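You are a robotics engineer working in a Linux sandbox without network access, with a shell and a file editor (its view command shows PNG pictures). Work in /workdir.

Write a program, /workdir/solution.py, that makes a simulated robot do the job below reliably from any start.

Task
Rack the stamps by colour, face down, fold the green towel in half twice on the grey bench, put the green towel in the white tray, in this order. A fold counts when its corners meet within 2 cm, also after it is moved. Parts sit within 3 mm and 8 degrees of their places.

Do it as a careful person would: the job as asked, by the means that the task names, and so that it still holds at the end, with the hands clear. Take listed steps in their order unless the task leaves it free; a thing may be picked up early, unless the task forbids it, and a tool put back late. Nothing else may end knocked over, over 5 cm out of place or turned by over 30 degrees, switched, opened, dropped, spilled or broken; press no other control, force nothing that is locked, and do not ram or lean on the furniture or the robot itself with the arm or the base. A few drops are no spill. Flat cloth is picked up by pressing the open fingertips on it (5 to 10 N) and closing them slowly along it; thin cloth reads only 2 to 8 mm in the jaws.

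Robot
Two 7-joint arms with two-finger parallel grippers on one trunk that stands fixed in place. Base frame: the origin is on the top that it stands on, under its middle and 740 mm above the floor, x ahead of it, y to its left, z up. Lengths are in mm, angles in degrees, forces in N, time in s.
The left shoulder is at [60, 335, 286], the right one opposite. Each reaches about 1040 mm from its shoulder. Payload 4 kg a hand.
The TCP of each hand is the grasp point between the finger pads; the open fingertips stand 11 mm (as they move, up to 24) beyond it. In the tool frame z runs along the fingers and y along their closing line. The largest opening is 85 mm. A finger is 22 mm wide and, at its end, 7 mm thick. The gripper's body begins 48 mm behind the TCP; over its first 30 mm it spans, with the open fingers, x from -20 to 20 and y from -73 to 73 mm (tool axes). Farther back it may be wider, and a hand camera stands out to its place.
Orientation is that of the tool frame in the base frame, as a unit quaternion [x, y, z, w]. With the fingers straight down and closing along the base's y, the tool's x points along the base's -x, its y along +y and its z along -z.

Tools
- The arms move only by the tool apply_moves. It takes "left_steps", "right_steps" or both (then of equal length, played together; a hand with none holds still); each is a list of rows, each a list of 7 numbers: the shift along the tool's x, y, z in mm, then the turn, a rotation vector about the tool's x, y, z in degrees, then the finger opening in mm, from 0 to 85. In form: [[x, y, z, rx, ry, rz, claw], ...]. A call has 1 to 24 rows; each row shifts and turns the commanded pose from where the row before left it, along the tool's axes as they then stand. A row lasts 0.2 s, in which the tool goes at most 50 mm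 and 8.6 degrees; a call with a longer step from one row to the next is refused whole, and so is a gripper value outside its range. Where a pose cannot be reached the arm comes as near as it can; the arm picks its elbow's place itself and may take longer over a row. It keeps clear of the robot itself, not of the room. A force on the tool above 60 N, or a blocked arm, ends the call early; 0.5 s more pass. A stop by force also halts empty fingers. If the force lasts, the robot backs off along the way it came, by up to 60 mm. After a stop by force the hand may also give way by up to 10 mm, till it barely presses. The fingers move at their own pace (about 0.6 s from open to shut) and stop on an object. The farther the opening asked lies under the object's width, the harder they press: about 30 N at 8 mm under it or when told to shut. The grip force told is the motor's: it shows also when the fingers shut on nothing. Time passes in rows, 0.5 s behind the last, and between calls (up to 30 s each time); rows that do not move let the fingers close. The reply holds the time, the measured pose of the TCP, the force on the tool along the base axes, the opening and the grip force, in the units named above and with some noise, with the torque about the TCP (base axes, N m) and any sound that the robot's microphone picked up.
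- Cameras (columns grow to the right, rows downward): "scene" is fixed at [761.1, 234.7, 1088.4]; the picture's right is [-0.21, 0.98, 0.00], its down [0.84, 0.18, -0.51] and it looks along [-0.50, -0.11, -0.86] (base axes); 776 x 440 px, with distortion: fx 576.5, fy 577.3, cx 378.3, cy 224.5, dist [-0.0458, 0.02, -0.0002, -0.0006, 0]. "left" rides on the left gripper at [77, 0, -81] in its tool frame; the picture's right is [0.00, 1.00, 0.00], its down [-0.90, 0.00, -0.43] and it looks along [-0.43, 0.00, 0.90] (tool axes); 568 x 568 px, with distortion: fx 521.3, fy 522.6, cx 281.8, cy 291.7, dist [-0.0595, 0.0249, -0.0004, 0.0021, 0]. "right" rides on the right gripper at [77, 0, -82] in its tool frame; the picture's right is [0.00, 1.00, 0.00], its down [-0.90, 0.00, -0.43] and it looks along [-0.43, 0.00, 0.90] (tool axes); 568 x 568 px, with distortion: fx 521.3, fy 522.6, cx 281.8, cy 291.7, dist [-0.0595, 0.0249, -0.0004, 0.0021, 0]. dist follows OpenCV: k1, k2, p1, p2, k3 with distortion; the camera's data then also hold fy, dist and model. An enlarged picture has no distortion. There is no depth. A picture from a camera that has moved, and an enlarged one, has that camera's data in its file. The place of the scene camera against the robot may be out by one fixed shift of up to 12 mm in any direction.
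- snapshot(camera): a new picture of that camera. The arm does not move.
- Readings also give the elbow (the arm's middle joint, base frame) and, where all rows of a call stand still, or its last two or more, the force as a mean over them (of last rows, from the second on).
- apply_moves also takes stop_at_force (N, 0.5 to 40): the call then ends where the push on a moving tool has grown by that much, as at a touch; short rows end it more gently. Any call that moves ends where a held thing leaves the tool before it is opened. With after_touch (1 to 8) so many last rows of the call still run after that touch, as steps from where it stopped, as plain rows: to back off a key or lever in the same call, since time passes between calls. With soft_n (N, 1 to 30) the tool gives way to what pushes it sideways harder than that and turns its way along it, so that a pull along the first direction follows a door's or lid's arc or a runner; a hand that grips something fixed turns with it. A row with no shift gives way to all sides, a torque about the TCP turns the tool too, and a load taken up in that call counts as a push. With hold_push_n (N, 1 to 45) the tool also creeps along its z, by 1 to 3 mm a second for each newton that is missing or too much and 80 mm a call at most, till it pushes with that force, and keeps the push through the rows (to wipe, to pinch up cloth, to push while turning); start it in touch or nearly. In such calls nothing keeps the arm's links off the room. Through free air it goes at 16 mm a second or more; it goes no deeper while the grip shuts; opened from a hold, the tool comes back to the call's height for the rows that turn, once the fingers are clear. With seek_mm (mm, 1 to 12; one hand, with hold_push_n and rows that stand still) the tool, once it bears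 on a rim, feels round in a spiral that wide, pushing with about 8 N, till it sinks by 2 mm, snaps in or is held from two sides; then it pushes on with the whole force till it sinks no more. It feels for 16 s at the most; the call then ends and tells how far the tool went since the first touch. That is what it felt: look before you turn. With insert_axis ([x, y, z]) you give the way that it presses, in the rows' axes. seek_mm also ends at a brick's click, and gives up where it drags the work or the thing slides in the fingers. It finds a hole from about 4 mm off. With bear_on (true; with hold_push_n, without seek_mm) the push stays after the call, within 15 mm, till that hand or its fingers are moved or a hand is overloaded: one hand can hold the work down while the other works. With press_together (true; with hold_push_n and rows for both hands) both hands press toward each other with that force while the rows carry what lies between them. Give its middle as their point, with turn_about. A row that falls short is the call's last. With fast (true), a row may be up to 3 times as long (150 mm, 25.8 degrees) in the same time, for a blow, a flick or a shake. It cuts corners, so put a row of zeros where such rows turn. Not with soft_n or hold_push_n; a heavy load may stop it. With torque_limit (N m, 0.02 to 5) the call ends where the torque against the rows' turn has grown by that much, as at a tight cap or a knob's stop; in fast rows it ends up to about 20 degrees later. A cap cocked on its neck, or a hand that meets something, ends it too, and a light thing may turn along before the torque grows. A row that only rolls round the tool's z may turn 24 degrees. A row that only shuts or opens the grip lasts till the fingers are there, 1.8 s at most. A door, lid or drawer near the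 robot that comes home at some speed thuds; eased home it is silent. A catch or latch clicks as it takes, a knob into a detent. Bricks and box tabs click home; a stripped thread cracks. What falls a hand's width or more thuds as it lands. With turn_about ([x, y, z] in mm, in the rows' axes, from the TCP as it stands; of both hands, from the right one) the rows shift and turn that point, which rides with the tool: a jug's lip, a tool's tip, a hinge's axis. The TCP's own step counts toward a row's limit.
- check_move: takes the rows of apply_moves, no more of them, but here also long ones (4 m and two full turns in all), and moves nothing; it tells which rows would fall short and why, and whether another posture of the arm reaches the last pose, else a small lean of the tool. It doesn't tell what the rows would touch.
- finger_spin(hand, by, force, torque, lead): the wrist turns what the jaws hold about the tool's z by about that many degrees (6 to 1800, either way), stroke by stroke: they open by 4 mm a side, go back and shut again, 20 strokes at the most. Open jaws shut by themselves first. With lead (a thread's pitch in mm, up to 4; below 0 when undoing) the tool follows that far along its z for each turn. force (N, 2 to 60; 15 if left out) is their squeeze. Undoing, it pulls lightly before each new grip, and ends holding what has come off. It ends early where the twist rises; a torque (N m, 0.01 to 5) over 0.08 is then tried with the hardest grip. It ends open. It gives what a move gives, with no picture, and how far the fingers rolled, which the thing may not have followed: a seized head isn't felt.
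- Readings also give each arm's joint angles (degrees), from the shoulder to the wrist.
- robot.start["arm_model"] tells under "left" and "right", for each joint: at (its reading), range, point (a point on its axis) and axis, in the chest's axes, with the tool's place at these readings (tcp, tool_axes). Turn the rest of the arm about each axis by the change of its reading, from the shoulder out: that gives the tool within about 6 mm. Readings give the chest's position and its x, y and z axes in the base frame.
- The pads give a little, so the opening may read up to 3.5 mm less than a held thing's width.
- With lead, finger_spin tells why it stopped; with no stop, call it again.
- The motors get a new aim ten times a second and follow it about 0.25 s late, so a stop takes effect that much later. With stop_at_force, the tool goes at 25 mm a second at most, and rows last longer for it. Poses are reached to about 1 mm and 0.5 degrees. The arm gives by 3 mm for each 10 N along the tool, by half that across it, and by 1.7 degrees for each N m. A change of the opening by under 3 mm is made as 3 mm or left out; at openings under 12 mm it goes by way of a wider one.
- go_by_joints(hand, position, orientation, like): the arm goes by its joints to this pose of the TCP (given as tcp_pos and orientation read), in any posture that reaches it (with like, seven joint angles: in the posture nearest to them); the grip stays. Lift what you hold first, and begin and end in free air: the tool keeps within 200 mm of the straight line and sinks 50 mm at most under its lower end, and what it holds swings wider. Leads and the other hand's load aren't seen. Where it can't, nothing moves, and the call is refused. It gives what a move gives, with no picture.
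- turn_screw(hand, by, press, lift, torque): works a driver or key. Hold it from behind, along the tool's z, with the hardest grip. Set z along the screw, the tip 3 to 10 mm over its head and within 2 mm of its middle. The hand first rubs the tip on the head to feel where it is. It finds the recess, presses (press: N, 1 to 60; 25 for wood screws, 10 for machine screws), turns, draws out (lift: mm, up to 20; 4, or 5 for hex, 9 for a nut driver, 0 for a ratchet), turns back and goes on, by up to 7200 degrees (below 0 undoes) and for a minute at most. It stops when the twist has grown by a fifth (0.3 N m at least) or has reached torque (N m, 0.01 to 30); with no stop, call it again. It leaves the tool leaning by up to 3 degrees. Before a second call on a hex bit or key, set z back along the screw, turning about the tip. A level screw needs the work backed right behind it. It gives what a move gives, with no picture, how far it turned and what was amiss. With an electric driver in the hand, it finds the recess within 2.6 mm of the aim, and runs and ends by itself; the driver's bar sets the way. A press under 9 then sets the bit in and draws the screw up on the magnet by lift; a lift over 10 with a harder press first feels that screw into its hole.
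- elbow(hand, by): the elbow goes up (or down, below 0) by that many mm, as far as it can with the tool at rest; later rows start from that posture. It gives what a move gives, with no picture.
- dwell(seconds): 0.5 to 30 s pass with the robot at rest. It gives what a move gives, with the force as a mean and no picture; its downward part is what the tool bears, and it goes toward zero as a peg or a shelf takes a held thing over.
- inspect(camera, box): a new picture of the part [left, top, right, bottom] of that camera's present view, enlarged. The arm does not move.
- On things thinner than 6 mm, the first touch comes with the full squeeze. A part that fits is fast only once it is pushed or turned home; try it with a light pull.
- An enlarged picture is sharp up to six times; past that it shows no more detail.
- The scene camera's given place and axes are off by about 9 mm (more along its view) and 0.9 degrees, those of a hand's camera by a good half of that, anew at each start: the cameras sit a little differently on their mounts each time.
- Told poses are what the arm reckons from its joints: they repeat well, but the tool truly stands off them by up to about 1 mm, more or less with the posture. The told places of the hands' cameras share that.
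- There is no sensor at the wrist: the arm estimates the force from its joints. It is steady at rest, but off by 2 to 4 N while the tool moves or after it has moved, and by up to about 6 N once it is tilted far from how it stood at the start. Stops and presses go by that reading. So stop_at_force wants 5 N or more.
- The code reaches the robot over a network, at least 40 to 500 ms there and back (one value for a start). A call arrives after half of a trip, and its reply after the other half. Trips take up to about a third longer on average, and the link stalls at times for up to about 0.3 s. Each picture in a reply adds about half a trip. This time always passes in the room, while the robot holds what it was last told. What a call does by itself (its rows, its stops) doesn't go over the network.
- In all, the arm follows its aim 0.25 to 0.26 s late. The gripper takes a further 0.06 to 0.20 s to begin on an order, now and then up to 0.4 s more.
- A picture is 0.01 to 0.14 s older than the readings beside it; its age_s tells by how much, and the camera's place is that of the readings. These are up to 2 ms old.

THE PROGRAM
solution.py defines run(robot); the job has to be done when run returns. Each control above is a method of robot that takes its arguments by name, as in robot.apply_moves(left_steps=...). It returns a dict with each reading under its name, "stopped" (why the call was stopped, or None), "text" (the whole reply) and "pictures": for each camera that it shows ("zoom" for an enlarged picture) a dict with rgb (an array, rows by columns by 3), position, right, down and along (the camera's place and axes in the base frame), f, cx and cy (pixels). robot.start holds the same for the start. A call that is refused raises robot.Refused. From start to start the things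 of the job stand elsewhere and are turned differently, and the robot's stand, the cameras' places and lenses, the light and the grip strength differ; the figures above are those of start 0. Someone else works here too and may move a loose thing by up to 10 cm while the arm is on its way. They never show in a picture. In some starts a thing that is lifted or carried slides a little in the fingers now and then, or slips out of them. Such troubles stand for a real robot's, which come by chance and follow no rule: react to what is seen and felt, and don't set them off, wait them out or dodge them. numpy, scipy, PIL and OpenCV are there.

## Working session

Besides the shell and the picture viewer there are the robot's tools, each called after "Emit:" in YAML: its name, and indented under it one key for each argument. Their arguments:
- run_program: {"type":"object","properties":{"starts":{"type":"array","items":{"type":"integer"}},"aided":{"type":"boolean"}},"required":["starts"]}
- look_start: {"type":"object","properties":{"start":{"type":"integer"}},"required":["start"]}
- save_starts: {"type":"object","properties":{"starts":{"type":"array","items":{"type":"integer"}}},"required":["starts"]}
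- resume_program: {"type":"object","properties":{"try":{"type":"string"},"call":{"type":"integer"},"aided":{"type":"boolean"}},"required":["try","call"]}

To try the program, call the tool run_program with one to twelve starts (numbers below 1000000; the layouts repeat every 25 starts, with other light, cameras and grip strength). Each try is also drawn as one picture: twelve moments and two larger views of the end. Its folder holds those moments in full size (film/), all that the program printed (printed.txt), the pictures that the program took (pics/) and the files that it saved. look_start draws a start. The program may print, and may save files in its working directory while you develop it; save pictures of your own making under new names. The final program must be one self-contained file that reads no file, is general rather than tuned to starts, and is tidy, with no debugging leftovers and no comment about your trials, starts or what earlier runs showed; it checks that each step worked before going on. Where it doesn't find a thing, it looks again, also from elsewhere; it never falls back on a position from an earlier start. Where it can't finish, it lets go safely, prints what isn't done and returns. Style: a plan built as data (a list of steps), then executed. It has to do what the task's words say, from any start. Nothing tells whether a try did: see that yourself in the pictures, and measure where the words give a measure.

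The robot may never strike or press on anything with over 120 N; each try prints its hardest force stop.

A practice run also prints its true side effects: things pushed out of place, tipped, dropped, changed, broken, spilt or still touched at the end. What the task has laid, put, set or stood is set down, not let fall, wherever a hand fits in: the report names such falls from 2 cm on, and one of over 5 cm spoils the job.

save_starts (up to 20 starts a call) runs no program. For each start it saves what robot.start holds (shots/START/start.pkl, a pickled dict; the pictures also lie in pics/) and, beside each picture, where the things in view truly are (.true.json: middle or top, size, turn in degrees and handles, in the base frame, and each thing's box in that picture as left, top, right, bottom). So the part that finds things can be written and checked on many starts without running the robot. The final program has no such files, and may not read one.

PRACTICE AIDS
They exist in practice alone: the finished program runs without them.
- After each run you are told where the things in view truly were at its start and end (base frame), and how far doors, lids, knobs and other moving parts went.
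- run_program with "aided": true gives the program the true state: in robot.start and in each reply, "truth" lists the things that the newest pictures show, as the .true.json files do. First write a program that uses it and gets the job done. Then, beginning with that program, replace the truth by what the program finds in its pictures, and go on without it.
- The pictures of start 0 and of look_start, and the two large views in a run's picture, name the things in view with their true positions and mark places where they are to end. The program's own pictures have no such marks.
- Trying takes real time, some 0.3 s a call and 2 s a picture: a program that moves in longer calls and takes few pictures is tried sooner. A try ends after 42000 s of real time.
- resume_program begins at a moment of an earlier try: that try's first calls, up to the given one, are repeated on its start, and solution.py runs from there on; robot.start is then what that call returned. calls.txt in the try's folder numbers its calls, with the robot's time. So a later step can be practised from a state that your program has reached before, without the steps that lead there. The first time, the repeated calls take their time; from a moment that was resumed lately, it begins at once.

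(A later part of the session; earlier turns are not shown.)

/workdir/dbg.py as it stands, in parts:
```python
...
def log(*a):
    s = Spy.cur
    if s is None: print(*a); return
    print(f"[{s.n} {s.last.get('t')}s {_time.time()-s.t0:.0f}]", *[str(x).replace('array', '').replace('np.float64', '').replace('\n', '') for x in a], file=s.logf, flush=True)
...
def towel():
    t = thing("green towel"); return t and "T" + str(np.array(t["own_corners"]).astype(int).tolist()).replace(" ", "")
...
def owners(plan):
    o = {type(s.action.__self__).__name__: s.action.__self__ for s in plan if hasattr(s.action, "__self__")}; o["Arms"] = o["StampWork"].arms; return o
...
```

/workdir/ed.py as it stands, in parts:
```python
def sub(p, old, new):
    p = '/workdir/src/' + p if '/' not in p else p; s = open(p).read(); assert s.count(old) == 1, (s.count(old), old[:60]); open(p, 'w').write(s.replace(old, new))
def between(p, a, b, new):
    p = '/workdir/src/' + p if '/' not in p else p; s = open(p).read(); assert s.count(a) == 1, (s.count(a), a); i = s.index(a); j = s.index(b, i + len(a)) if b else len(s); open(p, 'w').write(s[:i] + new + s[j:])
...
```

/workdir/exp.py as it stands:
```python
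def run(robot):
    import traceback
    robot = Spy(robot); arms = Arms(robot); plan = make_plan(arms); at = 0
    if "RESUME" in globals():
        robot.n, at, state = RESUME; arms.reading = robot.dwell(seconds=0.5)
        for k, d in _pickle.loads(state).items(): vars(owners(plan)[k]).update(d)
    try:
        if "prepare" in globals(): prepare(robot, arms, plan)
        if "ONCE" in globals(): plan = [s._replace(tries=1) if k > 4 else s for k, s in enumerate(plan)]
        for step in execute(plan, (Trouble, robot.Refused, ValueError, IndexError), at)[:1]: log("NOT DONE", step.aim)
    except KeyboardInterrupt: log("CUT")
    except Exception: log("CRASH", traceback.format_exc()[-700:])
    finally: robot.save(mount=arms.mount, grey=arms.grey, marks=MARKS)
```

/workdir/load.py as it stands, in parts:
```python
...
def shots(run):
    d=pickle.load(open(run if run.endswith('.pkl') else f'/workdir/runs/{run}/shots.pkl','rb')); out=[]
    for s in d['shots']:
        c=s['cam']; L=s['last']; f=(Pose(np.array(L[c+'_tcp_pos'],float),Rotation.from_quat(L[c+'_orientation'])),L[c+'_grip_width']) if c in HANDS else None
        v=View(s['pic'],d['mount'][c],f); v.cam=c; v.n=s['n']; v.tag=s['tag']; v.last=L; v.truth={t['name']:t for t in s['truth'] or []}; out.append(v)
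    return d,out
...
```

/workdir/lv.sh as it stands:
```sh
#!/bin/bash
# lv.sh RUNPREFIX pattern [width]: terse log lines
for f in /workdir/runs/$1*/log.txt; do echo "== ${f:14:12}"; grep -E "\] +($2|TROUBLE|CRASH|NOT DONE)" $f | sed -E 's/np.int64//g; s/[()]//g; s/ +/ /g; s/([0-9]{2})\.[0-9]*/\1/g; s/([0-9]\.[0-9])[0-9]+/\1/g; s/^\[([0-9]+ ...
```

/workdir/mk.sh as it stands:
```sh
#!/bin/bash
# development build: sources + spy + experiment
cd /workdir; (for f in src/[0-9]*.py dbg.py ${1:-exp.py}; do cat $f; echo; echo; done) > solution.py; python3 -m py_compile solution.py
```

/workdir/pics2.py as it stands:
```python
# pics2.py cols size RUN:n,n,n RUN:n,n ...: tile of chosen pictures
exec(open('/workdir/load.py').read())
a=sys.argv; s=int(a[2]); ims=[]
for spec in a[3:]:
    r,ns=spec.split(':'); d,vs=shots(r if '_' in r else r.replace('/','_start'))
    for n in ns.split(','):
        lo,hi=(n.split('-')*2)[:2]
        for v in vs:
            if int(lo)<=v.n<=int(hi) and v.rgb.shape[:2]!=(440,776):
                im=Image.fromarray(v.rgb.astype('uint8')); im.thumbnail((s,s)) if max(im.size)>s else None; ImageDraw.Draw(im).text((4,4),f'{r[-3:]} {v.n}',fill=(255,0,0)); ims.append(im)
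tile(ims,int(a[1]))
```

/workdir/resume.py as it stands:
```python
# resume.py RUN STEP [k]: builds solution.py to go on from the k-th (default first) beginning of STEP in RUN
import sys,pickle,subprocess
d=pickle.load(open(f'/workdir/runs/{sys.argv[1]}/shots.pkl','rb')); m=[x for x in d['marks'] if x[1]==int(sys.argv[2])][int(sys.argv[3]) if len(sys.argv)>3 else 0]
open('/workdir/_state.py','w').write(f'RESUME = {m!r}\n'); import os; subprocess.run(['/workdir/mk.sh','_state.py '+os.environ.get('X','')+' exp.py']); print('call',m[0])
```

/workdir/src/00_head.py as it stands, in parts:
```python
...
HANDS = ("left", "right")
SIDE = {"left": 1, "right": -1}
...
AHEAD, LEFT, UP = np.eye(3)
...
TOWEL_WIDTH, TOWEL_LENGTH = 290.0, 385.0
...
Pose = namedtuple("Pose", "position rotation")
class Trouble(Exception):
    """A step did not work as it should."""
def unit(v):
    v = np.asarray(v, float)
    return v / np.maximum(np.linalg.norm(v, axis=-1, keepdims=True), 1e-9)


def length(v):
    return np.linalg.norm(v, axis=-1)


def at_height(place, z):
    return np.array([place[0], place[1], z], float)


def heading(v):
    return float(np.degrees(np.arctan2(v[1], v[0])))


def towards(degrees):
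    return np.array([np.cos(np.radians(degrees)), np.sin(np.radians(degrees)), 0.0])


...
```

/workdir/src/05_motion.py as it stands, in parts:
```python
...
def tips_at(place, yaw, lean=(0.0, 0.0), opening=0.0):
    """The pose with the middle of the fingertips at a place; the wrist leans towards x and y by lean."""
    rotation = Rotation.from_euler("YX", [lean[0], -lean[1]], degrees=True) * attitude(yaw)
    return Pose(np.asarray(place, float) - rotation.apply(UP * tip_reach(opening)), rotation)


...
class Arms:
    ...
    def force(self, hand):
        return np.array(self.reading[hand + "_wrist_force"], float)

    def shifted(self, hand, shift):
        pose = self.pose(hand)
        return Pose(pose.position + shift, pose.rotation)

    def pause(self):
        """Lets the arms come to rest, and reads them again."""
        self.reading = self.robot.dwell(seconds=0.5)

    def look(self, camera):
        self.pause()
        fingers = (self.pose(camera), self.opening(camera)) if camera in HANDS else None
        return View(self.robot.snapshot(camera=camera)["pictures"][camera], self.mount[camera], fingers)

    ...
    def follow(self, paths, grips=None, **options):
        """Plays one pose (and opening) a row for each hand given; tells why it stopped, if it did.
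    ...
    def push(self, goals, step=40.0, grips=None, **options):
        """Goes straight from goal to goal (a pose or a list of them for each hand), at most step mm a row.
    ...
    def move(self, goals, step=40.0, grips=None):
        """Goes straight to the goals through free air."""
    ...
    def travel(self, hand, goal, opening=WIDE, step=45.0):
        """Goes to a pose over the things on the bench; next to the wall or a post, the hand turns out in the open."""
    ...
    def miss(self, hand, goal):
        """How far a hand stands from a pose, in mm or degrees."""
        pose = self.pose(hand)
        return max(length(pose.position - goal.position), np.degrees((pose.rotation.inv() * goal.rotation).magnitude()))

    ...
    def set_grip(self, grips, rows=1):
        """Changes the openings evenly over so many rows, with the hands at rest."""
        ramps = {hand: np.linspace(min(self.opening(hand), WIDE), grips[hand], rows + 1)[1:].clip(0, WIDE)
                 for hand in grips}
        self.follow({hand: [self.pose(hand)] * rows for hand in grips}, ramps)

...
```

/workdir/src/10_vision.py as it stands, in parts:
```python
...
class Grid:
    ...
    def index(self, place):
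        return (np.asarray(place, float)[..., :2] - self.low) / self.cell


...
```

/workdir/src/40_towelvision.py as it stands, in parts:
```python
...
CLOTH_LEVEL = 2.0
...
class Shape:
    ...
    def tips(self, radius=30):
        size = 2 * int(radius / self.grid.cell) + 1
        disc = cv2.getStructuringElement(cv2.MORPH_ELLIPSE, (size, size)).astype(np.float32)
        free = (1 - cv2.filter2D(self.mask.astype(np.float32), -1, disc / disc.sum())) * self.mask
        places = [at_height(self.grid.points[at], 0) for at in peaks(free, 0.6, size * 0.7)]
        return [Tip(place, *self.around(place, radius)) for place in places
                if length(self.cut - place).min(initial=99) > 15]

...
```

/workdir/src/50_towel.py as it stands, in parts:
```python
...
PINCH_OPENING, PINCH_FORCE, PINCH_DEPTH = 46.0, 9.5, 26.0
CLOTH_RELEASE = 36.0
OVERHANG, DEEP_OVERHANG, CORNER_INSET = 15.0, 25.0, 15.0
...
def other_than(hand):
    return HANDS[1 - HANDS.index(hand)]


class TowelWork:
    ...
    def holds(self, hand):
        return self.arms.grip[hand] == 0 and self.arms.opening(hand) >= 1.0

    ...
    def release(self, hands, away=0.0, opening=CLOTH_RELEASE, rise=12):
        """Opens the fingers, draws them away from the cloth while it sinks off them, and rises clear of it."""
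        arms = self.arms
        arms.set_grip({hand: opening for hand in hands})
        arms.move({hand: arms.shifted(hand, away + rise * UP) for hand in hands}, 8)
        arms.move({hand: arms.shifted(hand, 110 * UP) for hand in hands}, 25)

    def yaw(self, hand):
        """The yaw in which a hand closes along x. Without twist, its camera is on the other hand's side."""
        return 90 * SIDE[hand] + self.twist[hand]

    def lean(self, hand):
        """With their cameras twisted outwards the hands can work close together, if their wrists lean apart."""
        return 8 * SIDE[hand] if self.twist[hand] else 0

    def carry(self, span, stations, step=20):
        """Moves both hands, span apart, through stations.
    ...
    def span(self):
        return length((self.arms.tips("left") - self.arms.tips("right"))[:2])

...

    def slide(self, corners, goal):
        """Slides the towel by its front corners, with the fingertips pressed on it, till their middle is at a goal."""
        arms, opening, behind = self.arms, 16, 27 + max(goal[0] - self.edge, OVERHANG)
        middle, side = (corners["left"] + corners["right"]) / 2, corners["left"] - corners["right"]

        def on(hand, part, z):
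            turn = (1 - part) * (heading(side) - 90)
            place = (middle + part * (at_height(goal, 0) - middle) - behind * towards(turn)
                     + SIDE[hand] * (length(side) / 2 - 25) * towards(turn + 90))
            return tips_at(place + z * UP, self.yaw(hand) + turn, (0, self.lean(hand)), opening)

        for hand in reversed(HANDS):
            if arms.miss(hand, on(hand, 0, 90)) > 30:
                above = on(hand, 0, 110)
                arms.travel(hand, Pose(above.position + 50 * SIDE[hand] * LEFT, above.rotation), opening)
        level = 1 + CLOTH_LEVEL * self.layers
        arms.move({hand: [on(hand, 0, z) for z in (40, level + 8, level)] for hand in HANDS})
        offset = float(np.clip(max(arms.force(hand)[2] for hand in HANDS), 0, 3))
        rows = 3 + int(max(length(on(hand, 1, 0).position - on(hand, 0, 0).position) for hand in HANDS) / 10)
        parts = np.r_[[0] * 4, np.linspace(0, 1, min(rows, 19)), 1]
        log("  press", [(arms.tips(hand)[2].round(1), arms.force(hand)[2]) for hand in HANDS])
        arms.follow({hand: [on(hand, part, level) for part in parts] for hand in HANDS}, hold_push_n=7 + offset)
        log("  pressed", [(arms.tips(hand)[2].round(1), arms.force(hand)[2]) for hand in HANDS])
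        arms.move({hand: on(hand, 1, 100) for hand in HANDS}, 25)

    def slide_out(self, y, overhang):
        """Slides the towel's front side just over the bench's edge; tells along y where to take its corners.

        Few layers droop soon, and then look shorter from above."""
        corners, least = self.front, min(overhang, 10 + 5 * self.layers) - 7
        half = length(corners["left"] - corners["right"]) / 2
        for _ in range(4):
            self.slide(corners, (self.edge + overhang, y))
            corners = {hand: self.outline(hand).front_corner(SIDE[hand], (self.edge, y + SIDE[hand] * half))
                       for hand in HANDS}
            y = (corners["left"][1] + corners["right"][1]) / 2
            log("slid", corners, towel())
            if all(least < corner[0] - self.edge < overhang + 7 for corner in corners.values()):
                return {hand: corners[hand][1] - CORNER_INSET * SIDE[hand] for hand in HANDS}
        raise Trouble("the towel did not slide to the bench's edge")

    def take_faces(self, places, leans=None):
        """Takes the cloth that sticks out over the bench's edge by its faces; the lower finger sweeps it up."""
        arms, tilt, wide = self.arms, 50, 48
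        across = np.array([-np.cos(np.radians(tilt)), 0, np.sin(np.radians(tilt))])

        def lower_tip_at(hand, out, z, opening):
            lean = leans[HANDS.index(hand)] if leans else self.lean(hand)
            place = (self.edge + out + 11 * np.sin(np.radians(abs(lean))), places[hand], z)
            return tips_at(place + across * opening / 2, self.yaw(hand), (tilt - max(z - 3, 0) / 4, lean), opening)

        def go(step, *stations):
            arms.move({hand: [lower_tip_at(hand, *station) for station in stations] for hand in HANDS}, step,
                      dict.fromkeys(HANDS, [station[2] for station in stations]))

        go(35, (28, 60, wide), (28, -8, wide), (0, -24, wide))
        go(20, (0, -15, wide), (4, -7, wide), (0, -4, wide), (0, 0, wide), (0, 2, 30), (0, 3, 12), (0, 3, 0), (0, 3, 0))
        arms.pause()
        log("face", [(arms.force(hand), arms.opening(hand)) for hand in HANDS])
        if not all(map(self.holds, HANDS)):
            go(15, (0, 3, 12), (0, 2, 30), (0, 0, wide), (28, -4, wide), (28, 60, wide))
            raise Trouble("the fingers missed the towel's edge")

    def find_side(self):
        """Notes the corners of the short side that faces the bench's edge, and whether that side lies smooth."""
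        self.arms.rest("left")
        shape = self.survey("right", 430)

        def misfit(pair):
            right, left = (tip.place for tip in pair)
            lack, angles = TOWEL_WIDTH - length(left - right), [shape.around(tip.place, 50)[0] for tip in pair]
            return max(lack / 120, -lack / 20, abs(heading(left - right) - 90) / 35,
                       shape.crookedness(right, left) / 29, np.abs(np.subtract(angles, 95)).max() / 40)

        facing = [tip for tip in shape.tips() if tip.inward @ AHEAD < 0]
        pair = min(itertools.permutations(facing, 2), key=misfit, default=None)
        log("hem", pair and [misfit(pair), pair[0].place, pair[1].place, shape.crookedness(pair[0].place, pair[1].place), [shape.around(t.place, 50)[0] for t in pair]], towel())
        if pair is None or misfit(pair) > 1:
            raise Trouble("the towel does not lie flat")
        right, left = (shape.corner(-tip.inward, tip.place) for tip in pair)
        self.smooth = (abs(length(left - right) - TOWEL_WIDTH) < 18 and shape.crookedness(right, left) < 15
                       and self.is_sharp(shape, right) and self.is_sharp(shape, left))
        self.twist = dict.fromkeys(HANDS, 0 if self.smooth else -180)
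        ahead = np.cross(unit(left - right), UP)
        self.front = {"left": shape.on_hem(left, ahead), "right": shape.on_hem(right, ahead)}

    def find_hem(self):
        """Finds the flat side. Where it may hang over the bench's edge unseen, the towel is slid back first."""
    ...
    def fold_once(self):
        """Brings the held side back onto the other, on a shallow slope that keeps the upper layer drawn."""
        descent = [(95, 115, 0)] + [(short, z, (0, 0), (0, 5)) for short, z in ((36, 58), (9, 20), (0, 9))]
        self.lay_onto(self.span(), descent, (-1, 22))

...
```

View /workdir/view/a.png

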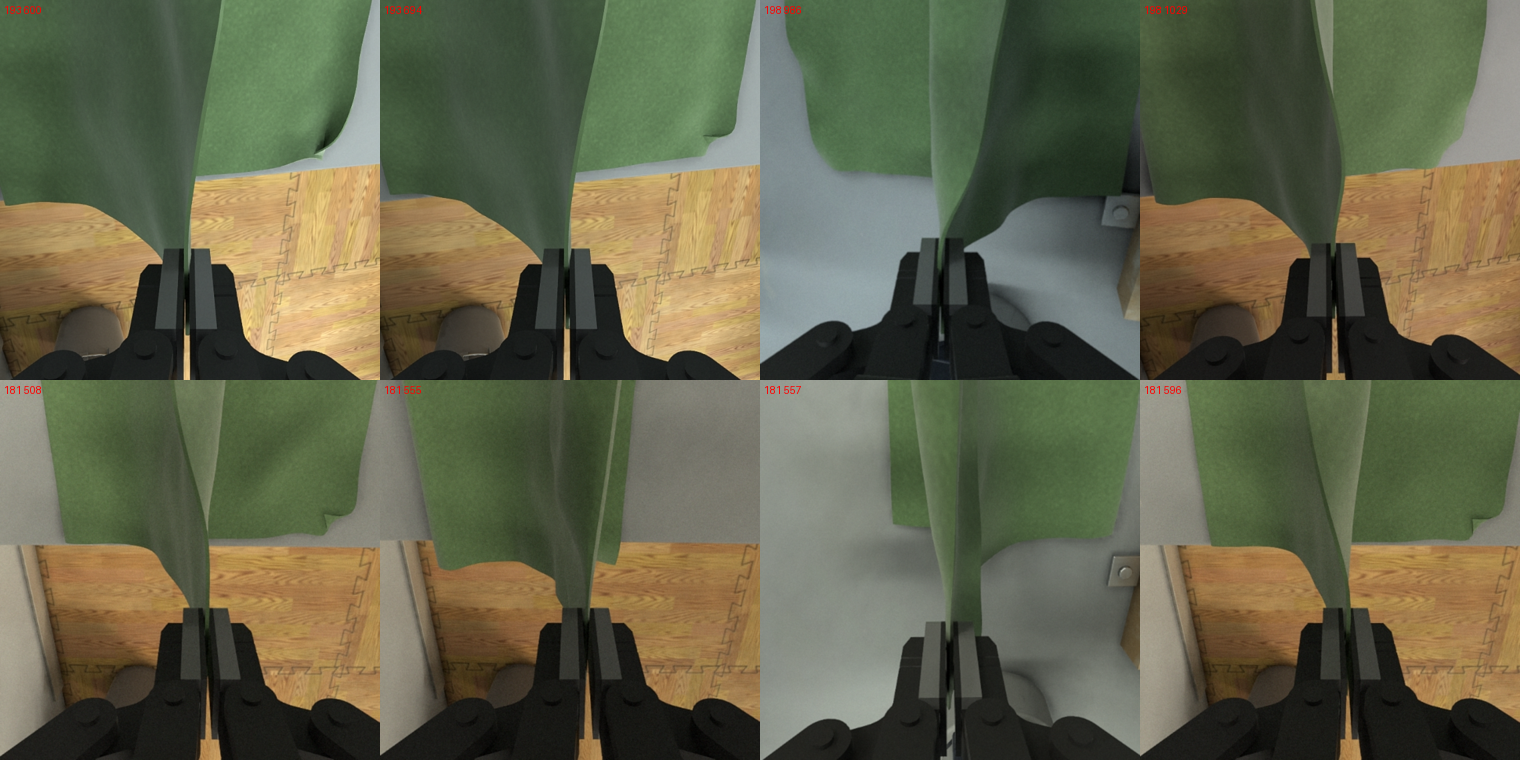

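```bash
cd /workdir && cat ed.py && cat > /tmp/e.py <<'EOF'
exec(open('/workdir/ed.py').read())
s=open(T).read()
a=s.index("    def slide(self, corners, goal):"); b=s.index("    def slide_out(self")
s=s[:a]+'''    def stroke(self, course):
        """Moves both hands with their fingertips pressed on the towel.

        For a hand and a part of the way, course gives its place and its turn."""
        arms, opening, level = self.arms, 16, 1 + CLOTH_LEVEL * self.layers

        def on(hand, part, z):
            place, turn = course(hand, part)
            return tips_at(at_height(place, z), self.yaw(hand) + turn, (0, self.lean(hand)), opening)

        for hand in reversed(HANDS):
            if arms.miss(hand, on(hand, 0, 90)) > 30:
                above = on(hand, 0, 110)
                arms.travel(hand, Pose(above.position + 50 * SIDE[hand] * LEFT, above.rotation), opening)
        arms.move({hand: [on(hand, 0, z) for z in (40, level + 8, level)] for hand in HANDS})
        offset = float(np.clip(max(arms.force(hand)[2] for hand in HANDS), 0, 3))
        rows = 3 + int(max(length(course(hand, 1)[0] - course(hand, 0)[0]) for hand in HANDS) / 10)
        parts = np.r_[[0] * 4, np.linspace(0, 1, min(rows, 19)), 1]
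        log("  press", [(arms.tips(hand)[2].round(1), arms.force(hand)[2]) for hand in HANDS])
        arms.follow({hand: [on(hand, part, level) for part in parts] for hand in HANDS}, hold_push_n=7 + offset)
        log("  pressed", [(arms.tips(hand)[2].round(1), arms.force(hand)[2]) for hand in HANDS])
        arms.move({hand: on(hand, 1, 100) for hand in HANDS}, 25)

    def slide(self, corners, goal):
        """Slides the towel by its front corners, till their middle is at a goal."""
        middle, side = (corners["left"] + corners["right"]) / 2, corners["left"] - corners["right"]
        behind = 27 + max(goal[0] - self.edge, OVERHANG)

        def course(hand, part):
            turn = (1 - part) * (heading(side) - 90)
            aside = SIDE[hand] * (length(side) / 2 - 25) * towards(turn + 90)
            return middle + part * (at_height(goal, 0) - middle) - behind * towards(turn) + aside, turn

        self.stroke(course)

    def wipe(self, wiper):
        """Strokes a front corner open, while the other hand holds the towel down."""
        corner, other = self.front[wiper], self.front[other_than(wiper)]
        turn = heading(self.front["left"] - self.front["right"]) - 90
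        held = other + 40 * unit(corner - other) - 60 * towards(turn)
        way, lack = corner - 10 * towards(turn) - held, max(0, TOWEL_WIDTH - length(corner - other))

        def course(hand, part):
            return held + (hand == wiper) * (way + np.interp(part, (0, 1), (-60 - lack, 20 + lack)) * unit(way)), turn

        self.stroke(course)

'''+s[b:]
open(T,'w').write(s)
sub(T,"descent, (-1, 22))","descent, (0, 17))")
EOF
python3 /tmp/e.py; cat > x2.py <<'EOF'
ONCE = 1
def prepare(robot, arms, plan):
    t = owners(plan)["TowelWork"]; t.find_side(); t.twist = dict.fromkeys(HANDS, -180)
    t.wipe("left"); arms.look("left"); log("see", towel()); t.wipe("right"); arms.look("right"); log("see", towel()); t.find_side()
    raise KeyboardInterrupt
EOF
python3 - <<'EOF'
import pickle
for r in ('056_start193','056_start198'):
    d=pickle.load(open(f'/workdir/runs/{r}/shots.pkl','rb')); print([m[0] for m in d['marks'] if m[1]==9])
EOF
X="x2.py" python3 resume.py 056_start193 9 5
```

```text
def sub(p, old, new):
    p = '/workdir/src/' + p if '/' not in p else p; s = open(p).read(); assert s.count(old) == 1, (s.count(old), old[:60]); open(p, 'w').write(s.replace(old, new))
def between(p, a, b, new):
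    p = '/workdir/src/' + p if '/' not in p else p; s = open(p).read(); assert s.count(a) == 1, (s.count(a), a); i = s.index(a); j = s.index(b, i + len(a)) if b else len(s); open(p, 'w').write(s[:i] + new + s[j:])
M, V, SV, S, TV, T, P = '05_motion.py', '10_vision.py', '20_stampvision.py', '30_stamps.py', '40_towelvision.py', '50_towel.py', '90_plan.py'
[367, 402, 437, 473, 568, 612, 660, 706, 818, 968, 1020]
[401, 916, 953, 996, 1041]
call 612Traceback (most recent call last):
  File "/tmp/e.py", line 2, in <module>
    s=open(T).read()
      ~~~~^^^
FileNotFoundError: [Errno 2] No such file or directory: '50_towel.py'
```

```bash
cd /workdir && sed -i "s#^s=open(T).read()#T='/workdir/src/'+T; s=open(T).read()#" /tmp/e.py && python3 /tmp/e.py && X="x2.py" python3 resume.py 056_start193 9 5 && grep -c 'def wipe' solution.py
```

```text
call 612
1
```

Emit:
resume_program:
  try: "056_start193"
  call: 612
  aided: true

```text
start 193: the program ran to its end; ended at 1228 s after 39 calls; force stops 0; side effects: none; picture: runs/057_start193/film.png
truly, at the start (base frame, mm): red clay stamp middle [265.0, -38.0, 25.0], turned -86.0 degrees; orange clay stamp middle [240.0, -220.0, 25.0], turned 74.0 degrees; yellow clay stamp middle [371.0, -77.0, 25.0], turned -107.0 degrees; green clay stamp middle [179.0, -42.0, 25.0], turned -139.0 degrees; blue clay stamp middle [220.0, -168.0, 25.0], turned -106.0 degrees; purple clay stamp middle [335.0, -133.0, 25.0], turned 101.0 degrees; pink clay stamp middle [292.0, -298.0, 25.0], turned 121.0 degrees; white clay stamp middle [196.0, -345.0, 25.0], turned -14.0 degrees; black clay stamp middle [274.0, -137.0, 25.0], turned -11.0 degrees; green towel middle [160.0, 160.0, 19.0], its own corners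 [[250.0, 249.0, 1.0], [161.0, 201.0, 1.0], [11.0, 178.0, 1.0], [166.0, 1.0, 1.0]], 30% lying open; grey bench top [100.0, 150.0, 0.0], turned 90.0 degrees; towel tray top [250.0, 510.0, 4.0], turned 90.0 degrees
truly, at the end (base frame, mm): red clay stamp middle [95.0, -214.0, 33.0], turned -131.0 degrees; orange clay stamp middle [96.0, -170.0, 33.0], turned 89.0 degrees; yellow clay stamp middle [96.0, -127.0, 33.0], turned -107.0 degrees; green clay stamp middle [140.0, -214.0, 33.0], turned -34.0 degrees; blue clay stamp middle [140.0, -169.0, 33.0], turned -106.0 degrees; purple clay stamp middle [139.0, -126.0, 33.0], turned 101.0 degrees; pink clay stamp middle [184.0, -215.0, 33.0], turned 76.0 degrees; white clay stamp middle [185.0, -170.0, 33.0], turned -74.0 degrees; black clay stamp middle [184.0, -126.0, 33.0], turned -11.0 degrees; green towel middle [258.0, 92.0, 3.0], its own corners [[375.0, -7.0, 1.0], [321.0, 255.0, 5.0], [292.0, 212.0, 4.0], [253.0, -81.0, 9.0]], 52% lying open; grey bench top [100.0, 150.0, 0.0], turned 90.0 degrees; towel tray top [250.0, 510.0, 4.0], turned 90.0 degrees; white tray middle [250.0, 510.0, 15.0], turned 90.0 degrees
```

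```bash
cd /workdir; ./lv.sh 057 'hem|see|press|\[' 175; python3 pics2.py 4 380 057/193:612-700
```

```text
== 057_start193
620 hem [0.5,[350,-91],[323,199],17,[94,118]] T[[350,-92,1],[315,191,5],[250,204,5],[253,-93,7]]
630 press [3.1,1.4,4.2,4.7]
631 pressed [2.4,14,2.2,9.4]
634 see T[[375,-7,1],[321,255,5],[292,211,4],[253,-81,8]]
637 [ease] left 4 5 [282 161 26] [30 31 0. 142 -70 7. -53]
638 press [4.5,8.5,3.0,1.1]
639 pressed [4.3,11,2.4,15]
639 [ease] left 0 4 [282 161 52] [29 26 0. 141 -38 11 -85]
642 see T[[375,-7,1],[321,255,5],[292,212,4],[253,-81,9]]
651 hem [0.6,[374,-6.],[329,265],20,[102,113]] T[[375,-7,1],[321,255,5],[292,212,4],[253,-81,9]]
```

View /workdir/view/a.png

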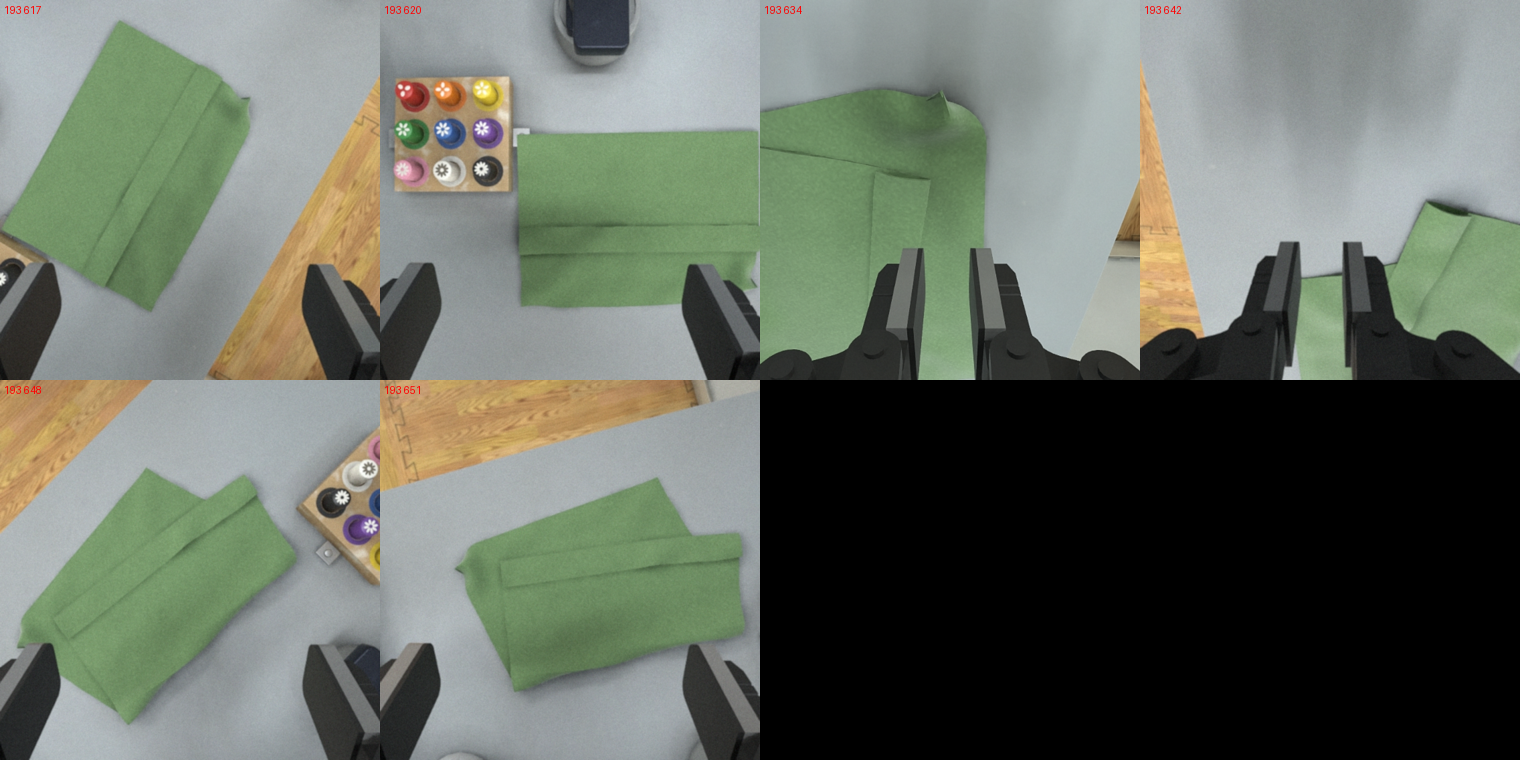

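```bash
cd /workdir; grep -h '\] face' runs/056_start19[12]/log.txt | cut -c1-150; cat > /tmp/e.py <<'EOF'
exec(open('/workdir/ed.py').read())
between(T,"    def wipe(self, wiper):","    def slide_out(self","")
between(T,"    def take_faces(self","    def find_side(self",'''    def at_edge(self, places, stations, step, leans=None):
        """Moves the tilted hands at the bench's edge, at their places along y.

        Stations tell how far out and how high the lower fingertips are, and the opening."""
        tilt = 50
        across = np.array([-np.cos(np.radians(tilt)), 0, np.sin(np.radians(tilt))])

        def pose(hand, out, z, opening):
            lean = leans[HANDS.index(hand)] if leans else self.lean(hand)
            place = (self.edge + out + 11 * np.sin(np.radians(abs(lean))), places[hand], z)
            return tips_at(place + across * opening / 2, self.yaw(hand), (tilt - max(z - 3, 0) / 4, lean), opening)

        self.arms.move({hand: [pose(hand, *station) for station in stations] for hand in places}, step,
                       dict.fromkeys(places, [station[2] for station in stations]))

    def leave_edge(self, places, leans=None):
        self.at_edge(places, [(0, 3, 12), (0, 2, 30), (0, 0, 48), (28, -4, 48), (28, 60, 48)], 15, leans)

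    def take_faces(self, places, leans=None):
        """Takes the cloth that sticks out over the bench's edge by its faces; the lower finger sweeps it up."""
        self.at_edge(places, [(28, 60, 48), (28, -8, 48), (0, -24, 48)], 35, leans)
        self.at_edge(places, [(0, -15, 48), (4, -7, 48), (0, -4, 48), (0, 0, 48),
                              (0, 2, 30), (0, 3, 12), (0, 3, 0), (0, 3, 0)], 20, leans)
        self.arms.pause()
        log("face", [(self.arms.force(hand), self.arms.opening(hand)) for hand in HANDS])
        if not all(map(self.holds, HANDS)):
            self.leave_edge(places, leans)
            raise Trouble("the fingers missed the towel's edge")

    def comb(self, hand):
        """Opens a rolled corner: the hand runs along the hem and off it, all but shut, while the other one holds."""
        arms, places = self.arms, self.slide_out(30, OVERHANG + 3)
        places[hand] -= 40 * SIDE[hand]
        self.take_faces(places)
        arms.look(hand); log("see", towel())  #dev
        arms.set_grip({hand: COMB_GAP})
        for _ in range(3):  #dev
            arms.push({hand: arms.shifted(hand, 20 * SIDE[hand] * LEFT)}, 5, stop_at_force=15)  #dev
            arms.look(hand); log("see", arms.opening(hand), arms.force(hand), towel())  #dev
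        arms.push({hand: arms.shifted(hand, 25 * SIDE[hand] * LEFT)}, 5, stop_at_force=15)
        self.leave_edge({hand: arms.tips(hand)[1] for hand in HANDS})
        self.place = np.array([self.edge - 60, 30, 0])

''')
sub(T,"CLOTH_RELEASE = 36.0","CLOTH_RELEASE, COMB_GAP = 36.0, 4.0")
EOF
python3 /tmp/e.py; cat > x2.py <<'EOF'
ONCE = 1
def prepare(robot, arms, plan):
    t = owners(plan)["TowelWork"]; t.find_side()
    t.comb("left"); arms.look("left"); log("see", towel()); t.find_hem()
    raise KeyboardInterrupt
EOF
X="x2.py" python3 resume.py 056_start193 9 5
```

```text
[428 695.2s 1154] face [(([ 2. , -0.6,  1.7]), 1.7), (([-2. ,  2.7,  1.3]), 2.0)]
[461 759.9s 1311] face [(([3.7, 0.2, 3.7]), 2.7), (([-2.9,  1.2,  2. ]), 2.4)]
[499 841.5s 1480] face [(([-0.7, -0.3,  4.9]), 6.8), (([-3.7,  2.5,  7.1]), 6.1)]
[374 620.8s 1099] face [(([-1.8, -1.6, -0.5]), 1.8), (([-0.9,  1.6,  0.5]), 1.8)]
[406 688.3s 1234] face [(([-3.3,  0.2,  5. ]), 2.8), (([-0.7,  1.7,  3.8]), 2.4)]
[445 774.7s 1410] face [(([-3.8,  0.6,  6.1]), 5.6), (([-1. ,  1.7,  6.4]), 6.3)]
call 612
```

Emit:
resume_program:
  try: "056_start193"
  call: 612
  aided: true

```text
start 193: the program ran to its end; ended at 1292 s after 77 calls; force stops 0; side effects: none; picture: runs/058_start193/film.png
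truly, at the start (base frame, mm): red clay stamp middle [265.0, -38.0, 25.0], turned -86.0 degrees; orange clay stamp middle [240.0, -220.0, 25.0], turned 74.0 degrees; yellow clay stamp middle [371.0, -77.0, 25.0], turned -107.0 degrees; green clay stamp middle [179.0, -42.0, 25.0], turned -139.0 degrees; blue clay stamp middle [220.0, -168.0, 25.0], turned -106.0 degrees; purple clay stamp middle [335.0, -133.0, 25.0], turned 101.0 degrees; pink clay stamp middle [292.0, -298.0, 25.0], turned 121.0 degrees; white clay stamp middle [196.0, -345.0, 25.0], turned -14.0 degrees; black clay stamp middle [274.0, -137.0, 25.0], turned -11.0 degrees; green towel middle [160.0, 160.0, 19.0], its own corners [[250.0, 249.0, 1.0], [161.0, 201.0, 1.0], [11.0, 178.0, 1.0], [166.0, 1.0, 1.0]], 30% lying open; grey bench top [100.0, 150.0, 0.0], turned 90.0 degrees; towel tray top [250.0, 510.0, 4.0], turned 90.0 degrees
truly, at the end (base frame, mm): red clay stamp middle [95.0, -214.0, 33.0], turned -131.0 degrees; orange clay stamp middle [96.0, -170.0, 33.0], turned 89.0 degrees; yellow clay stamp middle [96.0, -127.0, 33.0], turned -107.0 degrees; green clay stamp middle [140.0, -214.0, 33.0], turned -34.0 degrees; blue clay stamp middle [140.0, -169.0, 33.0], turned -106.0 degrees; purple clay stamp middle [139.0, -126.0, 33.0], turned 101.0 degrees; pink clay stamp middle [184.0, -215.0, 33.0], turned 76.0 degrees; white clay stamp middle [185.0, -170.0, 33.0], turned -74.0 degrees; black clay stamp middle [184.0, -126.0, 33.0], turned -11.0 degrees; green towel middle [306.0, 47.0, 2.0], its own corners [[412.0, -102.0, 2.0], [406.0, 174.0, 8.0], [332.0, 194.0, 5.0], [313.0, -102.0, 8.0]], 55% lying open; grey bench top [100.0, 150.0, 0.0], turned 90.0 degrees; towel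 tray top [250.0, 510.0, 4.0], turned 90.0 degrees; white tray middle [250.0, 510.0, 15.0], turned 90.0 degrees
```

```bash
cd /workdir; ./lv.sh 058 'hem|see|face|slid|\[' 175; python3 pics2.py 4 380 058/193:629-700
```

```text
== 058_start193
620 hem [0.5,[351,-90],[323,199],17,[94,117]] T[[350,-92,1],[315,191,5],[250,204,5],[253,-93,7]]
628 [ease] left 4 5 [296 177 26] [25 32 0. 141 -61 8. -57]
635 slid {[456,168],[460,-115]} T[[461,-114,-3],[440,171,5],[376,185,4],[365,-111,7]]
642 slid {[465,172],[460,-115]} T[[461,-114,-12],[452,173,4],[386,187,4],[370,-111,6]]
647 face [[-2.7,0.9,0.2],1.9,[-2.2,0.3,8. ],1.9]
649 see T[[466,-107,19],[451,160,10],[391,184,4],[375,-110,7]]
653 see 4.3 [-1.1 -4.6 -3.2] T[[466,-106,19],[450,174,5],[388,189,4],[376,-108,7]]
656 see 4.0 [-1.8 -1.7 -2.1] T[[466,-106,19],[453,180,9],[389,189,4],[376,-108,7]]
659 see 4.3 [-1. -4.4 -2.6] T[[466,-106,19],[455,181,8],[389,190,4],[376,-107,7]]
664 see T[[470,-105,-14],[464,171,-9],[391,189,4],[376,-108,7]]
670 hem [0.1,[464,-102],[461,182],5,[100,98]] T[[470,-105,-14],[464,171,-9],[391,189,4],[376,-108,7]]
689 hem [0.5,[412,-102],[410,191],16,[96,115]] T[[412,-102,2],[406,174,8],[332,194,5],[313,-102,8]]
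```

View /workdir/view/a.png

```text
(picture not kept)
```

```bash
cd /workdir && cat > /tmp/e.py <<'EOF'
exec(open('/workdir/ed.py').read())
sub(T,"def take_faces(self, places, leans=None):","def take_faces(self, places, leans=None, droop=24):")
sub(T,"[(28, 60, 48), (28, -8, 48), (0, -24, 48)]","[(28, 60, 48), (28, 16 - droop, 48), (0, -droop, 48)]")
sub(T,"self.slide_out(30, OVERHANG + 3)\n        places[hand] -= 40 * SIDE[hand]\n        self.take_faces(places)","self.slide_out(30, 36)\n        places[hand] -= 40 * SIDE[hand]\n        self.take_faces(places, droop=48)")
EOF
python3 /tmp/e.py; X="x2.py" python3 resume.py 056_start193 9 5
```

```text
call 612
```

Emit:
resume_program:
  try: "056_start193"
  call: 612
  aided: true

```text
start 193: the program ran to its end; ended at 1219 s after 34 calls; force stops 0; side effects: bench grey is still touched; clay towel is still touched; picture: runs/059_start193/film.png
truly, at the start (base frame, mm): red clay stamp middle [265.0, -38.0, 25.0], turned -86.0 degrees; orange clay stamp middle [240.0, -220.0, 25.0], turned 74.0 degrees; yellow clay stamp middle [371.0, -77.0, 25.0], turned -107.0 degrees; green clay stamp middle [179.0, -42.0, 25.0], turned -139.0 degrees; blue clay stamp middle [220.0, -168.0, 25.0], turned -106.0 degrees; purple clay stamp middle [335.0, -133.0, 25.0], turned 101.0 degrees; pink clay stamp middle [292.0, -298.0, 25.0], turned 121.0 degrees; white clay stamp middle [196.0, -345.0, 25.0], turned -14.0 degrees; black clay stamp middle [274.0, -137.0, 25.0], turned -11.0 degrees; green towel middle [160.0, 160.0, 19.0], its own corners [[250.0, 249.0, 1.0], [161.0, 201.0, 1.0], [11.0, 178.0, 1.0], [166.0, 1.0, 1.0]], 30% lying open; grey bench top [100.0, 150.0, 0.0],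 turned 90.0 degrees; towel tray top [250.0, 510.0, 4.0], turned 90.0 degrees
truly, at the end (base frame, mm): red clay stamp middle [95.0, -214.0, 33.0], turned -131.0 degrees; orange clay stamp middle [96.0, -170.0, 33.0], turned 89.0 degrees; yellow clay stamp middle [96.0, -127.0, 33.0], turned -107.0 degrees; green clay stamp middle [140.0, -214.0, 33.0], turned -34.0 degrees; blue clay stamp middle [140.0, -169.0, 33.0], turned -106.0 degrees; purple clay stamp middle [139.0, -126.0, 33.0], turned 101.0 degrees; pink clay stamp middle [184.0, -215.0, 33.0], turned 76.0 degrees; white clay stamp middle [185.0, -170.0, 33.0], turned -74.0 degrees; black clay stamp middle [184.0, -126.0, 33.0], turned -11.0 degrees; green towel middle [378.0, 31.0, 0.0], its own corners [[451.0, -116.0, -24.0], [459.0, 173.0, -2.0], [395.0, 181.0, 8.0], [401.0, -116.0, 7.0]], 48% lying open; grey bench top [100.0, 150.0, 0.0], turned 90.0 degrees; towel tray top [250.0, 510.0, 4.0], turned 90.0 degrees; white tray middle [250.0, 510.0, 15.0], turned 90.0 degrees
```

```bash
cd /workdir; ./lv.sh 059 'hem|see|face|slid|\[' 220 | tail -5; tail -c 300 runs/059*/log.txt; python3 pics2.py 4 300 059/193:629-700
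```

```text
628 [ease] left 4 5 [278 176 26] [27 31 0. 144 -80 7. -40]
635 slid {[469,175],[455,-115]} T[[459,-115,-28],[459,173,-1],[394,185,8],[384,-112,6]]
642 slid {[464,181],[458,-126]} T[[457,-114,-53],[462,171,-18],[410,182,7],[412,-115,6]]
646 [453 129 -0.4] [24,77,27,53,-39,107,-91],1.0]]
646 CRASH,0,0,3,0],20,leans ^^^^^^^^^^^^^^^^^^^^^^^^^^^^^^^^^^^^^^^^^^^^^^^^^^^^^^^^^ File "solution.py",line 1460,in at_edge self.arms.move{hand: [posehand,*station for station in stations] for hand in places},step,~~~~
, [station[2] for station in stations]))                   ^^^^^^^^^^^^^^^^^^^^^^^^^^^^^^^^^^^^^^^^^^^^^^^^^^^^^^^^^^^^  File "solution.py", line 284, in move    raise Trouble(f"the {hand} hand did not get to {goal.position.round()}")<run_path>.Trouble: the left hand did not get to [469. 130.  18.]
```

View /workdir/view/a.png

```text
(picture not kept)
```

```bash
cd /workdir; cat > /tmp/e.py <<'EOF'
exec(open('/workdir/ed.py').read())
sub(T,"def take_faces(self, places, leans=None, droop=24):","def take_faces(self, places, leans=None):")
sub(T,"[(28, 60, 48), (28, 16 - droop, 48), (0, -droop, 48)]","[(28, 60, 48), (28, -8, 48), (0, -24, 48)]")
between(T,"    def comb(self","    def find_side(self",'''    def comb(self, hand):
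        """Opens a rolled corner: the hand runs along the hem and off it, all but shut, while the other one holds."""
        arms, places = self.arms, self.slide_out(30, OVERHANG + 3)
        places[hand] -= 55 * SIDE[hand]
        self.take_faces(places)
        self.carry(self.span(), [(self.middle() + (10, 0, 6), 0, (65, 8), (65, -8))])
        arms.look(hand); log("see", towel())  #dev
        arms.set_grip({hand: COMB_GAP})
        for back in (12, 10, 6, 0, 0):  #dev
            arms.push({hand: arms.shifted(hand, (-back, 20 * SIDE[hand], 0))}, 5, stop_at_force=15)  #dev
            arms.look(hand); log("see", arms.opening(hand), arms.force(hand), towel())  #dev
        self.release(HANDS, 25 * AHEAD, 12, 6)
        self.place = np.array([self.edge - 60, 30, 0])

''')
EOF
python3 /tmp/e.py; X="x2.py" python3 resume.py 056_start193 9 5
```

```text
call 612
```

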